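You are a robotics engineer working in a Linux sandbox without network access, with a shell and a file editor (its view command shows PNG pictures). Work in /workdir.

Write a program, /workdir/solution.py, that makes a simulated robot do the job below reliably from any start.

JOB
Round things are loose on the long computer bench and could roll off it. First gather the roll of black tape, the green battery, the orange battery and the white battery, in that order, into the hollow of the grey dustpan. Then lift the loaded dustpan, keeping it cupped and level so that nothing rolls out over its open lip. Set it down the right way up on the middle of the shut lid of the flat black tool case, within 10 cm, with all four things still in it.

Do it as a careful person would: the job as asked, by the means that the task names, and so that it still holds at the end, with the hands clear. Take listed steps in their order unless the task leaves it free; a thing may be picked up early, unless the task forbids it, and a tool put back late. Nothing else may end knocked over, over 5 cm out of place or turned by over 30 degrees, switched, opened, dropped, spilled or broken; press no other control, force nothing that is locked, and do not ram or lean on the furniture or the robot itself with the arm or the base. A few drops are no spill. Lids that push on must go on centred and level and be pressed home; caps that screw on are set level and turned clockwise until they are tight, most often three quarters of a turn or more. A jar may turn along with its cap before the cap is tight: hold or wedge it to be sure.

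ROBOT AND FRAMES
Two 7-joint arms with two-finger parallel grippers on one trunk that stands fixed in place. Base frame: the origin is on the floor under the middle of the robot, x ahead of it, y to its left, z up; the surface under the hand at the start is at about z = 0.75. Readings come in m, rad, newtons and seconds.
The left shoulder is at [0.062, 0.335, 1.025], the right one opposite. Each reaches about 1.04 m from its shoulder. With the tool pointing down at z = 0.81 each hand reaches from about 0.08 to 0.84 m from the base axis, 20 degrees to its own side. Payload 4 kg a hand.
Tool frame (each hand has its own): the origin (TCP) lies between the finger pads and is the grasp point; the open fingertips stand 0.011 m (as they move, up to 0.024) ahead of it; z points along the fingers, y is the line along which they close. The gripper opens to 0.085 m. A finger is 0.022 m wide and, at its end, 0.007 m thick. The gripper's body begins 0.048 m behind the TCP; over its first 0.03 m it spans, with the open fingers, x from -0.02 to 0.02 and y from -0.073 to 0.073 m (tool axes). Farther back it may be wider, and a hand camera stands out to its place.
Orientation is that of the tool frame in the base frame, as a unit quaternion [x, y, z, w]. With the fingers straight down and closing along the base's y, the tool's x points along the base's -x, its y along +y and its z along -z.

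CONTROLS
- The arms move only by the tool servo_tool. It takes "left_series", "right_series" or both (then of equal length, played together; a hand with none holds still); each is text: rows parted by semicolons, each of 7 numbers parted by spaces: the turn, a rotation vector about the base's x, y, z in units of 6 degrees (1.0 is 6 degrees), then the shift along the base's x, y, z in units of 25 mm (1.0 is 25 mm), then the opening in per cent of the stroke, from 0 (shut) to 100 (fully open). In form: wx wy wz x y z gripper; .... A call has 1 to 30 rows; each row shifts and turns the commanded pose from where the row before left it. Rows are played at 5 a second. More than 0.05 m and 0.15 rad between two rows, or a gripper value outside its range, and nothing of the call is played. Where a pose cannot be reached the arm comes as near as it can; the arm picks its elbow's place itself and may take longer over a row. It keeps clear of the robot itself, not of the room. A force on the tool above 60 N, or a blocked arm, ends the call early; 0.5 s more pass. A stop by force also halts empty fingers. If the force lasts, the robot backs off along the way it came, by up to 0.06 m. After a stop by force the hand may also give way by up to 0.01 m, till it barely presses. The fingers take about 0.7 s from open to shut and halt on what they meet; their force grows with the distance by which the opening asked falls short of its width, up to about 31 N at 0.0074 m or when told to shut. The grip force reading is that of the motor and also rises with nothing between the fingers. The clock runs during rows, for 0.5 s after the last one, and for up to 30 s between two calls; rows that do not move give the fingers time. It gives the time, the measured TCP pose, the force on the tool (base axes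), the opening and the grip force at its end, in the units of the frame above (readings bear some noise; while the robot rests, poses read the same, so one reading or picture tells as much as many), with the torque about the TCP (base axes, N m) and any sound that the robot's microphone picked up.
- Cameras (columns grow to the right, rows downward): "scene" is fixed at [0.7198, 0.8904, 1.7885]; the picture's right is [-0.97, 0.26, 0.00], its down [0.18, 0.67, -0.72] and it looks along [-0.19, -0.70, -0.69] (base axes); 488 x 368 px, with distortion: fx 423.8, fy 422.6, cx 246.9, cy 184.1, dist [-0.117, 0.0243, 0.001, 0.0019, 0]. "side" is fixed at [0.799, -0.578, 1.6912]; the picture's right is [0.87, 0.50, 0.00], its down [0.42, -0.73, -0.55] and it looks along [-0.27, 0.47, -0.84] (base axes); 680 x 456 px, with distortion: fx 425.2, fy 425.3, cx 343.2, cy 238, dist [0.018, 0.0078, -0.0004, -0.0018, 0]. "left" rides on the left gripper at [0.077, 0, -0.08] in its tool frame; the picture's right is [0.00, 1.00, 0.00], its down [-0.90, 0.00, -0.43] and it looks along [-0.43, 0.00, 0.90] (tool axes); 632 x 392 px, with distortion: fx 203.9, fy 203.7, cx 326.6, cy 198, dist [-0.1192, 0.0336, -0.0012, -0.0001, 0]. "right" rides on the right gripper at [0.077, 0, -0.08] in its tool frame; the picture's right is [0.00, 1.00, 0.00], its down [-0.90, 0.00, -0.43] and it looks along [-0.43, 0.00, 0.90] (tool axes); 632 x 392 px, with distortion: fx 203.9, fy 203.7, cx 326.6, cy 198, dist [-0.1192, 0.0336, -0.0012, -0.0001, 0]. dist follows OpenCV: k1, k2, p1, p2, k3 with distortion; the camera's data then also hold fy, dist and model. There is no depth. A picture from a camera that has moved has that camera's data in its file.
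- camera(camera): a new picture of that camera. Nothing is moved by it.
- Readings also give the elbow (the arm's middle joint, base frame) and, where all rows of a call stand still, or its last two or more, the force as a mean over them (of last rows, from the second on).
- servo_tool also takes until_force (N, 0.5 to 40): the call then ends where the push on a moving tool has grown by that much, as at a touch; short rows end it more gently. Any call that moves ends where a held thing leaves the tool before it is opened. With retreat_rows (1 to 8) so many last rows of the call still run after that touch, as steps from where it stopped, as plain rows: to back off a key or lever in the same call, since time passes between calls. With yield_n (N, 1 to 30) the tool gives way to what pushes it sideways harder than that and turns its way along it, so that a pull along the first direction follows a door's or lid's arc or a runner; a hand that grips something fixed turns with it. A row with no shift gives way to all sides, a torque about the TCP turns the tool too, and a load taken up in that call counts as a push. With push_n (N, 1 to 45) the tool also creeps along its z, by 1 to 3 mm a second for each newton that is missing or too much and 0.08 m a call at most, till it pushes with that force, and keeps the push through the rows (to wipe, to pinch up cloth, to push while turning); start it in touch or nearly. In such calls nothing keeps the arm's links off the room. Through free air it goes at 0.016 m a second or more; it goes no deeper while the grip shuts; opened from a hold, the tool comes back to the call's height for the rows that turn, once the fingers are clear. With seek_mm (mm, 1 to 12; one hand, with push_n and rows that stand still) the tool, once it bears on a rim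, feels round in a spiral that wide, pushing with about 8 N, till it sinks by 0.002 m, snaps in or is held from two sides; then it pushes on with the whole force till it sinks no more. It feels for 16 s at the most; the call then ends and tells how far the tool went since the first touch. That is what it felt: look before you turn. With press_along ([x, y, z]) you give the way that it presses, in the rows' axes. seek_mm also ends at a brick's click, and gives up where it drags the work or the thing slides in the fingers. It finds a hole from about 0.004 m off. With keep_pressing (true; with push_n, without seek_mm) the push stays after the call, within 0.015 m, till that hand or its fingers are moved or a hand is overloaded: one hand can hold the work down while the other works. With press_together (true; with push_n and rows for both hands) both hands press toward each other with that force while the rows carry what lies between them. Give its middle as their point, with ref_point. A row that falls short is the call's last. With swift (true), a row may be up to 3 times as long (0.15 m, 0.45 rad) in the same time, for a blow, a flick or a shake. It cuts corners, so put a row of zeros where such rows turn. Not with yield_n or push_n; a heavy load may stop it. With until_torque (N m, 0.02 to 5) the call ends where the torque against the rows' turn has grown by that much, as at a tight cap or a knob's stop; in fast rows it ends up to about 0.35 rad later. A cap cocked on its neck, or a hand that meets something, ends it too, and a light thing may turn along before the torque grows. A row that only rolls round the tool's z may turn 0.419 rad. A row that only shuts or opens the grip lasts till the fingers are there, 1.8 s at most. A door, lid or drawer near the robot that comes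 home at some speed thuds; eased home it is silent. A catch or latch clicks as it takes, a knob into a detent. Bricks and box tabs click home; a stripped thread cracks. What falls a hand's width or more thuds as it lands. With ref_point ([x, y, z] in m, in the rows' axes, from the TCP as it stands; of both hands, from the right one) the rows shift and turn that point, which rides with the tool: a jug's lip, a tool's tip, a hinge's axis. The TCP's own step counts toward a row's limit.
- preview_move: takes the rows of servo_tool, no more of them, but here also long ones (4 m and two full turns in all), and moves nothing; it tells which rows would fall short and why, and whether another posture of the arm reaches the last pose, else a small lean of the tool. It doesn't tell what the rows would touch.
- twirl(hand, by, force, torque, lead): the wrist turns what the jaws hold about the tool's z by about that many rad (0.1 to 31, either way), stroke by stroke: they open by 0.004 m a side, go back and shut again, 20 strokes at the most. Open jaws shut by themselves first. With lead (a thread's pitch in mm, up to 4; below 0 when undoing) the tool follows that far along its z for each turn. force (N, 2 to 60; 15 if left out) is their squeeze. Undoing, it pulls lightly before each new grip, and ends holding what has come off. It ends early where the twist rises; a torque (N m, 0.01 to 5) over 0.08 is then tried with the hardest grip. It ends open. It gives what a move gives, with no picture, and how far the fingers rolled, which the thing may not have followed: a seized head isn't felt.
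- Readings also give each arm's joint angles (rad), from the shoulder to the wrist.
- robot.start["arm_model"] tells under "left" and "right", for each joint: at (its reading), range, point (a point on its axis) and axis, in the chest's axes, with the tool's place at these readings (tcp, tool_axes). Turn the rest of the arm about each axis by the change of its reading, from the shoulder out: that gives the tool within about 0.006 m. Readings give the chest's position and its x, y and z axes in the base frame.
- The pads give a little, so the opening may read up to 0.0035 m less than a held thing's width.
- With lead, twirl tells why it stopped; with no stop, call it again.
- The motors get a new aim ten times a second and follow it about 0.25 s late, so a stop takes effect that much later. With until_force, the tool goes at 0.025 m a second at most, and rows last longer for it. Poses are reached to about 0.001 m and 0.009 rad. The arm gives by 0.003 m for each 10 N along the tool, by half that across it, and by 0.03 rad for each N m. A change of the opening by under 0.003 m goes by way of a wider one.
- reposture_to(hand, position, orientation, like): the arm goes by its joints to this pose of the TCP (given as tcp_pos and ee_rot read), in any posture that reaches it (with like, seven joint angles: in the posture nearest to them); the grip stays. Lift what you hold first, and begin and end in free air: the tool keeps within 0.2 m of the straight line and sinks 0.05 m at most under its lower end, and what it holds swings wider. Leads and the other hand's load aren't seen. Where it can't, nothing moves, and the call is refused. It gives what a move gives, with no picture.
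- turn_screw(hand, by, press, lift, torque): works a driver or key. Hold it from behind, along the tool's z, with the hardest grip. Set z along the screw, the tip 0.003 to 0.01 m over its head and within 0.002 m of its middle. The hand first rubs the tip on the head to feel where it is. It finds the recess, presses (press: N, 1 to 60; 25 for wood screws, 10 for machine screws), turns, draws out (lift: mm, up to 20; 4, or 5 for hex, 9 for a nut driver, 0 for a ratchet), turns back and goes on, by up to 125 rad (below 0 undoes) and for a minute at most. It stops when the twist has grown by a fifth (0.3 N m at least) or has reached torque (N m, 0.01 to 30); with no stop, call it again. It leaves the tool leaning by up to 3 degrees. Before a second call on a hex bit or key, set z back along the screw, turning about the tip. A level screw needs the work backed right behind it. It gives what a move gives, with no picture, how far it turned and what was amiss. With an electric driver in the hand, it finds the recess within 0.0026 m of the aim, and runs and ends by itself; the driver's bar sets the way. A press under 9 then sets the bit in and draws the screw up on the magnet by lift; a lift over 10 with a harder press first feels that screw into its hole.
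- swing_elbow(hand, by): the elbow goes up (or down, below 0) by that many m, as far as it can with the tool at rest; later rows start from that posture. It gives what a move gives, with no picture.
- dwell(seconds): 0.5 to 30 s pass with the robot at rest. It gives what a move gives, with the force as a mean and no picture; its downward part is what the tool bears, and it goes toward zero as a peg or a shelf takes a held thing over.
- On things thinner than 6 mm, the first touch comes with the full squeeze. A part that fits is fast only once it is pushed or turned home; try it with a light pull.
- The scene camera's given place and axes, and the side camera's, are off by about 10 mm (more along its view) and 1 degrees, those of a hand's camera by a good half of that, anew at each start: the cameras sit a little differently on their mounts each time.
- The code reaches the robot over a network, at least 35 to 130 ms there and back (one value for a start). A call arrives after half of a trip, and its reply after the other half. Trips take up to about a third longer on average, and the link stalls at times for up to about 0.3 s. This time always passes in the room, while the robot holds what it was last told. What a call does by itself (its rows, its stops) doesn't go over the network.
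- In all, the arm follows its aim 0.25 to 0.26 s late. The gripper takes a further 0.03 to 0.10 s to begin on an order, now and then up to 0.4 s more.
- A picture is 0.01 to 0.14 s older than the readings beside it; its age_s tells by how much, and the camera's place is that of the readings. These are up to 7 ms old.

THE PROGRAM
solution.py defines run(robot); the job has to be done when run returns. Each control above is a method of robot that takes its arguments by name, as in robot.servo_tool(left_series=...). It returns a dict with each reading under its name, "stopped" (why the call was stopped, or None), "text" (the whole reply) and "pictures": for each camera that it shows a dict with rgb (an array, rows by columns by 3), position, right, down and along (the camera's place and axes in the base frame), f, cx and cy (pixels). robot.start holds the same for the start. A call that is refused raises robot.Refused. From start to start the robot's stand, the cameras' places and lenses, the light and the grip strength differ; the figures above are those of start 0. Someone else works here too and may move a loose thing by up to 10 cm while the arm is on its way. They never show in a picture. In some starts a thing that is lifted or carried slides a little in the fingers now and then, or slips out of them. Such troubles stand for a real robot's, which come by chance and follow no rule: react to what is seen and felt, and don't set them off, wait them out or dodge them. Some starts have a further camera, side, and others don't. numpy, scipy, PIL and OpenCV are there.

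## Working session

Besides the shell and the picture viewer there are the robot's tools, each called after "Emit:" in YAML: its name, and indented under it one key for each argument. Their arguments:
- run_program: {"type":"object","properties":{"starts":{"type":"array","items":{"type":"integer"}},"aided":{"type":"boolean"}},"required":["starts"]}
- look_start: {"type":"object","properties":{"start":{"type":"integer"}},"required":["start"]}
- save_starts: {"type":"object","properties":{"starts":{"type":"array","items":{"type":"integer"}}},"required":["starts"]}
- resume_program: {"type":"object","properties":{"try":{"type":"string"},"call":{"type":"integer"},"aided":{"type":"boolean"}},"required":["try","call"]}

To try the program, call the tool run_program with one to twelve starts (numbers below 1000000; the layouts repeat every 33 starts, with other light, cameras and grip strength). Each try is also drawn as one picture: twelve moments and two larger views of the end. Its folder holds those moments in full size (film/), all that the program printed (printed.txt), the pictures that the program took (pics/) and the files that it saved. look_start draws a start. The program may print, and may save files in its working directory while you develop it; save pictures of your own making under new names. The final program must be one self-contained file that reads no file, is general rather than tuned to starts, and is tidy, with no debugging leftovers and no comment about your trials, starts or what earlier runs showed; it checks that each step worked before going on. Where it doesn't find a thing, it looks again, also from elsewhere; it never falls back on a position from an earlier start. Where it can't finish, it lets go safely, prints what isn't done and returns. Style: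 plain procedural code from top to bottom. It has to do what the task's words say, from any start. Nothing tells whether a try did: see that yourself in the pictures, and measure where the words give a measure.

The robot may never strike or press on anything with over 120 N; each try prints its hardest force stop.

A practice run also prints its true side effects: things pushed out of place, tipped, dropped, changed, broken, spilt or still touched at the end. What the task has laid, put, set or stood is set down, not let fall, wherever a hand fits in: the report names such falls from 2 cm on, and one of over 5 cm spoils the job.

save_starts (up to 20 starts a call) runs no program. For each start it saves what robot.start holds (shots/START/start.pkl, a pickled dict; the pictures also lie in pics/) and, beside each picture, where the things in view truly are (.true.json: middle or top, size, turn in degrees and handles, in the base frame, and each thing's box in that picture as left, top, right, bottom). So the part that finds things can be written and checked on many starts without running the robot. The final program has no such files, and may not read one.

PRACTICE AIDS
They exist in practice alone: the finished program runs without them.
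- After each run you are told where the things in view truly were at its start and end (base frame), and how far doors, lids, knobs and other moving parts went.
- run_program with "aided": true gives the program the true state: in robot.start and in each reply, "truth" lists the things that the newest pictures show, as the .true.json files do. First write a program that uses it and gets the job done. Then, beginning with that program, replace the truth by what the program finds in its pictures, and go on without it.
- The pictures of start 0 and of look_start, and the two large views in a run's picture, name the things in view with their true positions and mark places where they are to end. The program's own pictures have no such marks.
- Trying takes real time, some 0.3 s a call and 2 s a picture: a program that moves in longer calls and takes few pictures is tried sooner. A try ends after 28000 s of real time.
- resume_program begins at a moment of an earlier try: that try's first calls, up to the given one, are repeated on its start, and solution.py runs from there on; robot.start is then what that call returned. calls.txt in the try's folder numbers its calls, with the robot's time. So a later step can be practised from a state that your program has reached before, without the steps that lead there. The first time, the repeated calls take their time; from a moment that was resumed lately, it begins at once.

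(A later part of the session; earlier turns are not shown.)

```bash
cd /workdir && cat dev/p2.py dev/hook.py
```

```text
# ---------------------------------------------------------------- arms
# A hand's pose is (x, y, z, yaw, pitch, roll). With all angles 0 the fingers point down and the camera
# stands out ahead; a positive pitch swings the fingers forward.

SHOULDERS = {LEFT: np.array([0.062, 0.335, 1.025]), RIGHT: np.array([0.062, -0.335, 1.025])}
PARKED = {LEFT: (0.45, 0.45, 1.1, 0), RIGHT: (0.42, -0.66, 1.08, 0)}
FINGERS_DOWN = Rotation.from_euler("x", 180, degrees=True)
STROKE = 0.085


class Unfinished(Exception):
    """The job cannot go on; the text says why."""


def full(pose):
    return np.r_[pose, np.zeros(6 - len(pose))]


def turn_of(pose):
    return Rotation.from_euler("ZYX", full(pose)[3:] * [1, -1, 1], degrees=True)


def hand_pose(rig, hand):
    angles = (Rotation.from_quat(rig.readings[hand + "_ee_rot"]) * FINGERS_DOWN.inv()).as_euler("ZYX", degrees=True)
    return np.r_[rig.readings[hand + "_tcp_pos"], angles * [1, -1, 1]]


def width(rig, hand):
    return rig.readings[hand + "_grip_width"]


def reaches(hand, pose):
    wrist = np.array(pose[:3]) + turn_of(pose).apply([0, 0, 0.31])
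    return 0.25 < np.linalg.norm(wrist - SHOULDERS[hand]) < 0.72


def play(rig, hand, steps, **options):
    """Play steps (a turn in degrees and a shift in m) at the hand's present opening; False after a stop."""
    rows = [np.r_[step[:3] / 6, step[3:] / 0.025, 100 * rig.openings[hand] / STROKE] for step in steps]
    for first in range(0, len(rows), 30):
        series = "; ".join(" ".join(f"{number:.4f}" for number in row) for row in rows[first:first + 30])
        rig.readings = rig.robot.servo_tool(**{hand + "_series": series}, **options)
        if rig.readings["stopped"]:
            return False
    return True


def move(rig, hand, goal, speed=0.22, exact=False, **options):
    """Move the hand along a straight line, easing in and out; True if it got there."""
    goal = full(goal)
    for _ in range(3 if exact else 1):
        start = hand_pose(rig, hand)
        way = goal - start
        seconds = 1.5 * max(np.linalg.norm(way[:3]) / speed, np.linalg.norm(way[3:]) / 35)
        time = np.linspace(0, 1, int(5 * seconds) + 2)
        poses = start + np.outer(time * time * (3 - 2 * time), way)
        steps = [np.r_[(turn_of(b) * turn_of(a).inv()).as_rotvec(degrees=True), (b - a)[:3]]
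                 for a, b in zip(poses, poses[1:])]
        if not play(rig, hand, steps, **options):
            return False
        miss = np.linalg.norm((goal - hand_pose(rig, hand))[:3])
        if miss < 0.0012:
            break
    return miss < 0.01


def travel(rig, hand, goal):
    """Move an empty hand through free air."""
    if not (move(rig, hand, goal) or move(rig, hand, goal, speed=0.08)):
        raise Unfinished(f"the {hand} arm could not get to {np.round(goal[:3], 2)}")


def rise(rig, hand, by):
    travel(rig, hand, hand_pose(rig, hand) + [0, 0, by, 0, 0, 0])


def take_over(rig, hand, goal):
    """Send the other hand out of the way, then bring this one to the goal."""
    other = RIGHT if hand == LEFT else LEFT
    if np.linalg.norm(hand_pose(rig, other)[:3] - PARKED[other][:3]) > 0.02:
        travel(rig, other, PARKED[other])
    travel(rig, hand, goal)


def set_fingers(rig, hand, opening):
    rig.openings[hand] = min(opening, STROKE)
    play(rig, hand, [np.zeros(6)])


def take_picture(rig, hand):
    return rig.robot.camera(camera=hand)["pictures"][hand]


def look(rig, hand):
    return make_view(take_picture(rig, hand), rig.mounts[hand])


# ---------------------------------------------------------------- getting to know the bench

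SURVEYS = {
    RIGHT: ((0.46, -0.20, 1.05, 160, 0), (0.46, -0.20, 0.98, 110, 0), (0.45, -0.20, 1.03, 55, 8),
            (0.47, -0.20, 1.04, 0, 8)),
    LEFT: ((0.54, 0.33, 1.07, -160, 0), (0.55, 0.36, 1.0, -110, 0), (0.52, 0.36, 1.06, -55, 8),
           (0.55, 0.33, 1.06, 0, 12)),
}
SURVEYED = {RIGHT: (0.34, 0.72, -0.6, 0.35), LEFT: (0.34, 0.72, -0.1, 0.75)}
LOOKOUTS = ((RIGHT, (0.47, -0.20, 1.04, 0, 8)), (RIGHT, (0.47, -0.42, 1.0, 0, 8)), (RIGHT, (0.47, 0.0, 1.0, 0, 8)),
            (RIGHT, (0.50, -0.25, 1.0, 90, 8)), (LEFT, (0.47, 0.25, 1.04, 0, 8)))
CASE_LOOKOUTS = ((0.62, 0.35, 1.07, 0, 20), (0.60, 0.25, 1.12, 0, 20), (0.60, 0.42, 1.12, 0, 20))


def raise_elbow(rig, hand, goal):
    """Bring the arm to the goal with its elbow up and its wrist free to turn both ways."""
    pose = hand_pose(rig, hand)
    travel(rig, hand, (min(pose[0], 0.45), pose[1], max(pose[2], 1.08), *pose[3:]))
    posture = [0, 0.25, 0, 1.45, 0, 1.45, np.radians(abs(goal[3]))]
    rig.readings = rig.robot.reposture_to(hand=hand, position=list(goal[:3]), like=posture,
                                          orientation=(turn_of(goal) * FINGERS_DOWN).as_quat().tolist())


def survey(rig):
    """Calibrate both hand cameras on the bench and find its front edge."""
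    for hand in (LEFT, RIGHT):
        raise_elbow(rig, hand, SURVEYS[hand][0])
        pictures = []
        for pose in SURVEYS[hand]:
            travel(rig, hand, pose)
            pictures.append(take_picture(rig, hand))
        rig.mounts[hand] = calibrate(pictures, SURVEYED[hand])
    rig.edge = find_bench_edge([make_view(picture, rig.mounts[RIGHT]) for picture in pictures])


def overview(rig):
    """The poses of the pan and the four things on the bench, from as many lookouts as it takes."""
    pan, things = None, {}
    for hand, pose in LOOKOUTS:
        take_over(rig, hand, pose)
        view = look(rig, hand)
        if pan is None:
            pan = find_outline(view, pan_outline(), (rig.edge - 0.05, 0.62, pose[1] - 0.3, pose[1] + 0.3), (-45, 45))
        things = {**find_things(view, np.array([rig.edge + 0.015, 0.7, pose[1] - 0.35, pose[1] + 0.4])), **things}
        if pan is not None and len(things) == len(THINGS):
            return pan, things
    unseen = [name for name in THINGS if name not in things] + ["dustpan"] * (pan is None)
    raise Unfinished("could not find the " + " or the ".join(unseen))


def find_case(rig):
    for pose in CASE_LOOKOUTS:
        take_over(rig, LEFT, pose)
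        case = find_outline(look(rig, LEFT), case_outline(), (0.6, 0.9, 0.05, 0.6), (-30, 30))
        if case is not None:
            return case
    raise Unfinished("could not find the tool case")


# ---------------------------------------------------------------- gathering

SLOTS = {TAPE: -0.015, GREEN: -0.075, ORANGE: 0.075, WHITE: 0.045}


def in_hollow(pan, pose):
    u, v = in_frame(pan, pose)
    return 0 < u < PAN_HOLLOW - 0.025 and abs(v) < PAN_WIDTH / 2


def discs(pose, spots, radius):
    return np.array([[*on_bench(pose, u, v), radius] for u, v in spots])


def footprint(name, pose):
    if name == TAPE:
        return discs(pose, [(0, 0)], TAPE_RADIUS)
    return discs(pose, [(u, 0) for u in np.linspace(-0.02, 0.02, 5)], CELL_RADIUS)


def fingertips(pose, opening):
    return discs(pose, itertools.product((-0.007, 0, 0.007), (-opening / 2 - 0.004, opening / 2 + 0.004)), 0.005)


def obstacles(name, pan, things):
    """Discs that cover the pan's walls and all things but the named one."""
    half = PAN_WIDTH / 2
    walls = [(0, v) for v in np.linspace(-half, half, 25)]
    walls += itertools.product(np.linspace(0, PAN_LENGTH, 22), (-half, half))
    return np.vstack([discs(pan, walls, 0.002)] + [footprint(n, p) for n, p in things.items() if n != name])


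def clearance(a, b):
    return (np.linalg.norm(a[:, None, :2] - b[:, :2], axis=2) - a[:, None, 2] - b[:, 2]).min()


def plan_grasp(hand, name, pan, things):
    """The yaw and opening that leave the fingers room and keep the camera away from the back of the bench."""
    x, y, axis = things[name]
    yaws = np.arange(-90, 151, 15) if name == TAPE else [a for a in axis + np.arange(-360, 181, 180) if -110 < a < 160]
    others = obstacles(name, pan, things)

    def merit(choice):
        yaw, opening = choice
        room = min(clearance(fingertips(np.array([x, y, yaw]), opening), others), 0.008)
        overhang = max(x + 0.1 * np.cos(np.radians(yaw)) - 0.68, 0)
        return room - overhang + 0.1 * opening - 1e-5 * abs(yaw - (0 if name == TAPE or hand == LEFT else 40))

    return max(itertools.product(yaws, (STROKE, 0.072) if name == TAPE else (0.042, 0.026)), key=merit)


def plan_slot(name, pan, things):
    """A free place (u, v) deep in the pan. Batteries go in lengthwise, so that they cannot roll to the lip."""
    others = obstacles(name, pan, things)
    opening = 2 * (TAPE_RADIUS if name == TAPE else CELL_RADIUS) + 0.011

    def merit(slot):
        pose = np.r_[on_bench(pan, *slot), pan[2]]
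        room = clearance(np.vstack([footprint(name, pose), fingertips(pose, opening)]), others)
        return 20 * min(room, 0.002) - np.hypot(slot[0] - 0.06, slot[1] - SLOTS[name])

    return max(itertools.product(np.arange(0.06, 0.121, 0.01), np.arange(-0.08, 0.081, 0.005)), key=merit)


def holds(rig, hand, size):
    return abs(width(rig, hand) - size) < 0.005


def pick_up(rig, hand, name, pan, things, height, size):
    """Look at the thing from close by and grip it; True if the fingers hold it."""
    for _ in range(3):
        yaw, rig.openings[hand] = plan_grasp(hand, name, pan, things)
        expected = things[name]
        take_over(rig, hand, (*expected[:2], BENCH + 0.11, yaw))
        near = find_things(look(rig, hand), around(expected, 0.07))
        if name not in near:
            return False
        things.update(near)
        if np.linalg.norm((things[name] - expected)[:2]) < 0.015:
            break
    else:
        return False
    yaw, rig.openings[hand] = plan_grasp(hand, name, pan, things)
    travel(rig, hand, (*things[name][:2], height + 0.05, yaw))
    if not move(rig, hand, (*things[name][:2], height, yaw), speed=0.05, exact=True, until_force=6):
        if hand_pose(rig, hand)[2] > height + 0.005:
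            return False
    set_fingers(rig, hand, 0)
    return holds(rig, hand, size)


def put_in_pan(rig, hand, name, pan, things, height, size):
    """Carry the held thing in low over the shallow end of the pan's wall and lower it till it touches."""
    start = hand_pose(rig, hand)
    u, v = in_frame(pan, start)
    level = height + (0.07 if u < 0.02 and abs(v) < PAN_WIDTH / 2 + 0.03 else 0.04)
    gate = on_bench(pan, 0.15, np.clip(v, -0.17, 0.17))
    slot = plan_slot(name, pan, things)
    route = [(*start[:2], level, start[3]), (*gate, level, start[3]), (*gate, level, pan[2]),
             (*on_bench(pan, 0.14, slot[1]), level, pan[2]), (*on_bench(pan, *slot), level, pan[2])]
    if not all(move(rig, hand, pose, speed=0.12) and holds(rig, hand, size) for pose in route):
        return
    again = find_outline(look(rig, hand), pan_outline(), around(pan, 0.11), (pan[2] - 20, pan[2] + 20))
    pan = pan if again is None else again
    over_slot = (*on_bench(pan, *slot), level, pan[2])
    if not move(rig, hand, over_slot, speed=0.08, exact=True):
        return
    move(rig, hand, (*over_slot[:2], height - 0.003, pan[2]), speed=0.04, until_force=3)
    if holds(rig, hand, size) and hand_pose(rig, hand)[2] > height + PAN_FLOOR + 0.012:
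        if all(move(rig, hand, pose, speed=0.12) for pose in [over_slot, *route[::-1]]):
            move(rig, hand, start, speed=0.04, until_force=3)


def let_go(rig, hand):
    """Set down what the hand still holds, open it a little and lift it clear."""
    pose = hand_pose(rig, hand)
    if rig.openings[hand] == 0 and width(rig, hand) > 0.005 and pose[2] > BENCH + 0.035:
        move(rig, hand, (*pose[:2], BENCH + 0.024, *pose[3:]), speed=0.04, until_force=4)
    if rig.openings[hand] == 0:
        set_fingers(rig, hand, width(rig, hand) + 0.011)
    rise(rig, hand, 0.08)


def fetch(rig, name, pan, things):
    """One attempt at putting a thing into the pan; the next overview tells how it went."""
    height, size = (BENCH + 0.023, 2 * TAPE_RADIUS) if name == TAPE else (BENCH + 0.026, 2 * CELL_RADIUS)
    places = (things[name][:2], on_bench(pan, 0.15, 0))
    hands = [hand for hand in (RIGHT, LEFT) if all(reaches(hand, (*place, BENCH + 0.08)) for place in places)]
    if not hands:
        raise Unfinished(f"no arm reaches both the {name} and the dustpan")
    if pick_up(rig, hands[0], name, pan, things, height, size):
        put_in_pan(rig, hands[0], name, pan, things, height, size)
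    let_go(rig, hands[0])


# ---------------------------------------------------------------- carrying the pan
# A hold is (u, z, lean): where the grasp point is in the pan's frame, and the hand's pitch against the pan.

LEANS = {LEFT: 20, RIGHT: 4}
HANDLE_WIDTH = 0.022
CUPPED = 3
CLEARANCE = 0.035
HANDOVER_Y = -0.18


def first_hold(hand):
    """A hold at the root of the handle, with the fingertips against the back wall to bear the pan's torque."""
    lean = np.radians(LEANS[hand])
    return np.array([-0.011 * np.cos(lean) - 0.021 * np.sin(lean), 0.04, LEANS[hand]])


def hand_for_pan(hold, pan, z, tilt=0):
    """The hand's pose that puts the pan's origin at this pose and height, its lip raised by tilt."""
    frame = (*pan[:2], z, pan[2], tilt)
    return np.r_[frame[:3] + turn_of(frame).apply([hold[0], 0, hold[1]]), pan[2], tilt + hold[2], 0]


def mark_places(pose, holds_):
    """Where marks on the pan's floor and teeth are for a hand at this pose, under each of these holds."""
    floor = itertools.product(np.arange(0.021, 0.115, 0.003), np.arange(-0.102, 0.103, 0.003), [0.01])
    teeth = itertools.product(np.arange(0.002, 0.016, 0.002), np.arange(-0.11, 0.11, 0.002), [PAN_WALL])
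    marks = np.array([*floor, *(mark for mark in teeth if abs(mark[1]) > 0.03)])
    u, z, lean = marks[:, 0] - holds_[:, :1], marks[:, 2] - holds_[:, 1:2], np.radians(holds_[:, 2:])
    local = [u * np.cos(lean) + z * np.sin(lean), marks[:, 1] + 0 * u, z * np.cos(lean) - u * np.sin(lean)]
    return pose[:3] + np.stack(local, -1) @ turn_of(pose).as_matrix().T


def track_hold(rig, grip):
    """See how the pan now sits in the fingers, against the picture taken as it was gripped."""
    before, now = (detail(view["log"].mean(2), 1.5, 12) for view in (grip.view, look(rig, grip.hand)))
    (expected,), (seen,) = sample(grip.view, before, mark_places(grip.pose, grip.first[None]))

    def score(holds_, _):
        values = sample(grip.view, now, mark_places(grip.pose, holds_))[0][:, seen]
        return values @ expected[seen] / (np.linalg.norm(values, axis=1) * np.linalg.norm(expected[seen]) + 1e-6)

    hold, value = search(score, grip.hold - [0.012, 0.006, 6], grip.hold + [0.009, 0.018, 18], (0.003, 0.003, 2), 2)
    DEBUG["track"] = value
    if value > 0.4:
        grip.hold = hold


def grip_pan(rig, hand, pan, floor=BENCH):
    """Look at the pan from close by and grip its handle; returns the grip, or None."""
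    hold = first_hold(hand)
    rig.openings[hand] = 0.05
    for height, aside in ((0.14, 0.04 * (hand == LEFT)), (0.075, 0)):
        take_over(rig, hand, hand_for_pan(hold + [-0.01, height, 0], pan + [0, aside, 0], floor))
        pan = find_outline(look(rig, hand), pan_outline(), around(pan, 0.11), (pan[2] - 25, pan[2] + 25), floor)
        if pan is None or not reaches(hand, hand_for_pan(hold, pan, floor)):
            return None
    travel(rig, hand, hand_for_pan(hold + [-0.014, 0.055, 0], pan, floor))
    for offset in ([-0.01, 0, 0], [0, 0, 0]):
        if not move(rig, hand, hand_for_pan(hold + offset, pan, floor), speed=0.04, exact=True, until_force=6):
            rise(rig, hand, 0.08)
            return None
    set_fingers(rig, hand, 0)
    if not holds(rig, hand, HANDLE_WIDTH):
        release_pan(rig, hand)
        return None
    pose = hand_pose(rig, hand)
    hold = np.array([hold[0], pose[2] - floor, pose[4]])
    return SimpleNamespace(hand=hand, pose=pose, view=look(rig, hand), first=hold, hold=hold, pan=pan, z=floor)


def release_pan(rig, hand):
    set_fingers(rig, hand, 0.05)
    pose = hand_pose(rig, hand)
    travel(rig, hand, np.r_[pose[:3] + turn_of(pose).apply([-0.008, 0, 0.08]), pose[3:]])


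def carry_pan(rig, grip, pan, z, tilt=CUPPED, **options):
    """Carry the pan there in short legs, levelling it anew whenever it has slid; True if it got there."""
    start, goal = np.r_[grip.pan, grip.z], np.r_[pan, z]
    legs = int(np.linalg.norm((goal - start)[[0, 1, 3]]) / 0.1) + 1
    for stage in np.linspace(start, goal, legs + 1)[1:]:
        grip.pan, grip.z = stage[:3], stage[3]
        for _ in range(4):
            hold = grip.hold
            arrived = move(rig, grip.hand, hand_for_pan(hold, grip.pan, grip.z, tilt), speed=0.1, **options)
            if not (arrived and holds(rig, grip.hand, HANDLE_WIDTH)):
                return False
            track_hold(rig, grip)
            if (abs(grip.hold - hold) < [0.005, 0.005, 1.5]).all():
                break
    return True


def set_pan_down(rig, grip, floor):
    """Level the pan just over the floor and lower it till that bears it; True if it does."""
    if not carry_pan(rig, grip, grip.pan, floor + 0.015, tilt=0):
        return False
    move(rig, grip.hand, hand_for_pan(grip.hold, grip.pan, floor - 0.015), speed=0.025, until_force=5)
    return holds(rig, grip.hand, HANDLE_WIDTH) and bool(rig.readings["stopped"])


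def lift_pan(rig, grip):
    """Lift the pan, and bring it forward till its handle is clear of the chairs that stand at the bench."""
    z = grip.z + CLEARANCE
    ahead = np.array([max(grip.pan[0], rig.edge + HANDLE_LENGTH - 0.014), grip.pan[1] + 0.02, 0])
    return carry_pan(rig, grip, grip.pan, z) and carry_pan(rig, grip, ahead, z)


def end_carry(rig, grip, set_down):
    if set_down or not holds(rig, grip.hand, HANDLE_WIDTH):
        release_pan(rig, grip.hand)
    else:
        let_go(rig, grip.hand)


def hand_over(rig, pan):
    """Bring the pan within the left arm's reach, with the right one."""
    grip = grip_pan(rig, RIGHT, pan)
    if grip is None:
        return
    carried = lift_pan(rig, grip) and carry_pan(rig, grip, (grip.pan[0], HANDOVER_Y, 0), grip.z)
    if carried:
        forward = grip.pan
        carried = (carry_pan(rig, grip, (rig.edge + 0.065, HANDOVER_Y, 0), grip.z, until_force=5)
                   or carry_pan(rig, grip, forward, grip.z))
    end_carry(rig, grip, carried and set_pan_down(rig, grip, BENCH))


def case_seen_from_right(rig, case):
    """The pan hides the case from the left camera, so the right one checks that it has not been moved."""
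    travel(rig, RIGHT, (0.54, case[1] - 0.45, 1.12, 0, 22, 35))
    again = find_outline(look(rig, RIGHT), case_outline(), around(case, 0.11), (case[2] - 20, case[2] + 20))
    return again if again is not None and np.linalg.norm((again - case)[:2]) > 0.025 else case


def pan_on_case(case):
    return np.array([case[0] - PAN_LENGTH / 2, case[1], 0])


def deliver(rig, pan):
    """One attempt at carrying the pan onto the case; returns the case's pose."""
    case = find_case(rig)
    grip = grip_pan(rig, LEFT, pan)
    if grip is None:
        return case
    carried = lift_pan(rig, grip) and carry_pan(rig, grip, (grip.pan[0], case[1] - 0.27, 0), grip.z)
    if carried:
        case = case_seen_from_right(rig, case)
        carried = (carry_pan(rig, grip, grip.pan, LID + CLEARANCE)
                   and carry_pan(rig, grip, pan_on_case(case), LID + CLEARANCE))
    end_carry(rig, grip, carried and set_pan_down(rig, grip, LID))
    return case


def inspect_case(rig, case):
    """The pan's pose on the lid (or None if it is not there), and the things in it."""
    goal = pan_on_case(case)
    take_over(rig, LEFT, (goal[0], goal[1], LID + 0.2, 0, 12))
    view = look(rig, LEFT)
    pan = find_outline(view, pan_outline(), around(goal, 0.1), (-25, 25), LID)
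    if pan is None:
        return None, []
    things = find_things(view, around(on_bench(pan, PAN_HOLLOW / 2, 0), 0.12), LID + PAN_FLOOR)
    return pan, [name for name, pose in things.items() if in_hollow(pan, pose)]


# ---------------------------------------------------------------- the job

def do_job(rig):
    survey(rig)
    for _ in range(18):
        pan, things = overview(rig)
        rig.loose = [name for name in THINGS if not in_hollow(pan, things[name])]
        if rig.loose:
            fetch(rig, rig.loose[0], pan, things)
        elif not reaches(LEFT, hand_for_pan(first_hold(LEFT), pan, BENCH)):
            hand_over(rig, pan)
        else:
            pan, inside = inspect_case(rig, deliver(rig, pan))
            if pan is not None:
                rig.loose, rig.delivered = [name for name in THINGS if name not in inside], True
                return
    raise Unfinished("too many attempts failed")


def run(robot):
    rig = SimpleNamespace(robot=robot, readings=robot.start, openings={LEFT: STROKE, RIGHT: STROKE}, mounts={},
                          edge=None, loose=list(THINGS), delivered=False)
    try:
        do_job(rig)
    except (Unfinished, robot.Refused) as problem:
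        print(f"Stopped: {problem}.")
        for hand in (LEFT, RIGHT):
            if rig.openings[hand] == 0:
                let_go(rig, hand)
    for name in rig.loose:
        print(f"Not done: the {name} is not known to be in the dustpan.")
    if not rig.delivered:
        print("Not done: the dustpan is not on the tool case.")
    elif not rig.loose:
        print("Done: the dustpan stands on the tool case with all four things in it.")


# ======== development hook ========
import pickle as _pk, time as _tm, traceback as _tb
np.set_printoptions(precision=3, suppress=True, linewidth=220)
_LOG = []; _OUT = []; _T = {}
_N = dict(zip(THINGS, ['insulating tape', 'green cell', 'orange cell', 'white cell']))
def _p(*a):
    _OUT.append(' '.join(str(x) for x in a))
def _flush():
    open('log.txt', 'w').write('\n'.join(_OUT) + '\n'); _pk.dump(_LOG, open('log.pkl', 'wb'))
def _who(): return '<'.join(f.name for f in _tb.extract_stack()[::-1] if not f.name.startswith('_') and f.name not in ('move','travel','take_over','look','take_picture','<genexpr>','rise'))[:34]
def take_picture(rig, hand):
    r = rig.robot.camera(camera=hand); p = r['pictures'][hand]; _T.clear()
    for t in r.get('truth') or []:
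        if 'centre' in t: _T[t['name']] = t
    _LOG.append(dict(tag=_who(), cam=hand, pic=p, state={k: v for k, v in rig.readings.items() if k not in ('pictures', 'arm_model', 'truth')}, truth=r.get('truth'), mount=rig.mounts.get(hand)))
    t = _T.get('dustpan')
    _p('PIC', len(_LOG) - 1, hand, _LOG[-1]['tag'], *(['pan', t['centre'], t['yaw'], 'tilt', t['tilt'], t['foot_top_z']] if t else []))
    return p
_move = move
def move(rig, hand, goal, **kw):
    ok = _move(rig, hand, goal, **kw); r = rig.readings
    _p(f"{r['clock']:.0f} {hand[0]} {_who().split('<')[0]}", full(goal), ok, 'e', ((hand_pose(rig, hand) - full(goal)) * [1e3, 1e3, 1e3, 1, 1, 1]).round(1), 'F', r[hand + '_force'], 'M', r[hand + '_moment'], 'w', r[hand + '_grip_width'], ('STOP ' + r['stopped'][:110]) if r['stopped'] else '', 'REACH' if 'reach' in r['text'] else '')
    return ok
_set_fingers = set_fingers
def set_fingers(rig, hand, opening):
    _set_fingers(rig, hand, opening); r = rig.readings; _p('  fingers', round(opening, 3), r[hand + '_grip_width'], r[hand + '_grasp_force'], r[hand + '_force'], r['stopped'] or '')
_find_things = find_things
def find_things(view, region, floor=BENCH):
    F = _find_things(view, region, floor)
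    _p('  things', *[f"{n[:5]} {DEBUG[n][0].max():.2f}" + ((f" {F[n]}" + (f" e{((F[n][:2] - _T[_N[n]]['centre'][:2]) * 1e3).round()}" if _N[n] in _T else '')) if n in F else '') + ' |' for n in THINGS])
    return F
_find_outline = find_outline
def find_outline(view, outline, region, yaws, floor=BENCH, **kw):
    q = _find_outline(view, outline, region, yaws, floor, **kw)
    if len(outline) == 36: return q
    is_pan = outline[:, 5].min() == 0; e = ''
    t = _T.get('dustpan' if is_pan else 'tool case lid')
    if t and q is not None: e = ((q - (np.r_[t['centre'][:2] - heading(t['yaw'])[0] * 0.046, t['yaw']] if is_pan else np.r_[t['centre'][:2], 3])) * [1e3, 1e3, 1]).round(1)
    _p('  outline', 'pan' if is_pan else 'case', q, round(float(DEBUG['outline']), 2), 'e', e); return q
_track_hold = track_hold
def track_hold(rig, grip):
    _track_hold(rig, grip); _p('  hold', ((grip.hold - grip.first) * [1e3, 1e3, 1]).round(1), round(float(DEBUG['track']), 2), 'tilt', round(hand_pose(rig, grip.hand)[4] - grip.hold[2], 1))
_survey = survey
def survey(rig):
    _survey(rig); _p('mounts', {h: np.r_[np.degrees(m[:3]), m[3:] * 1e3].round(2) for h, m in rig.mounts.items()}, 'edge', rig.edge, rig.readings['left_joint angles'], rig.readings['right_joint angles'])
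_run = run
def run(robot):
    t0 = _tm.time()
    try: _run(robot)
    finally: _p('real', round(_tm.time() - t0)); _flush()
```

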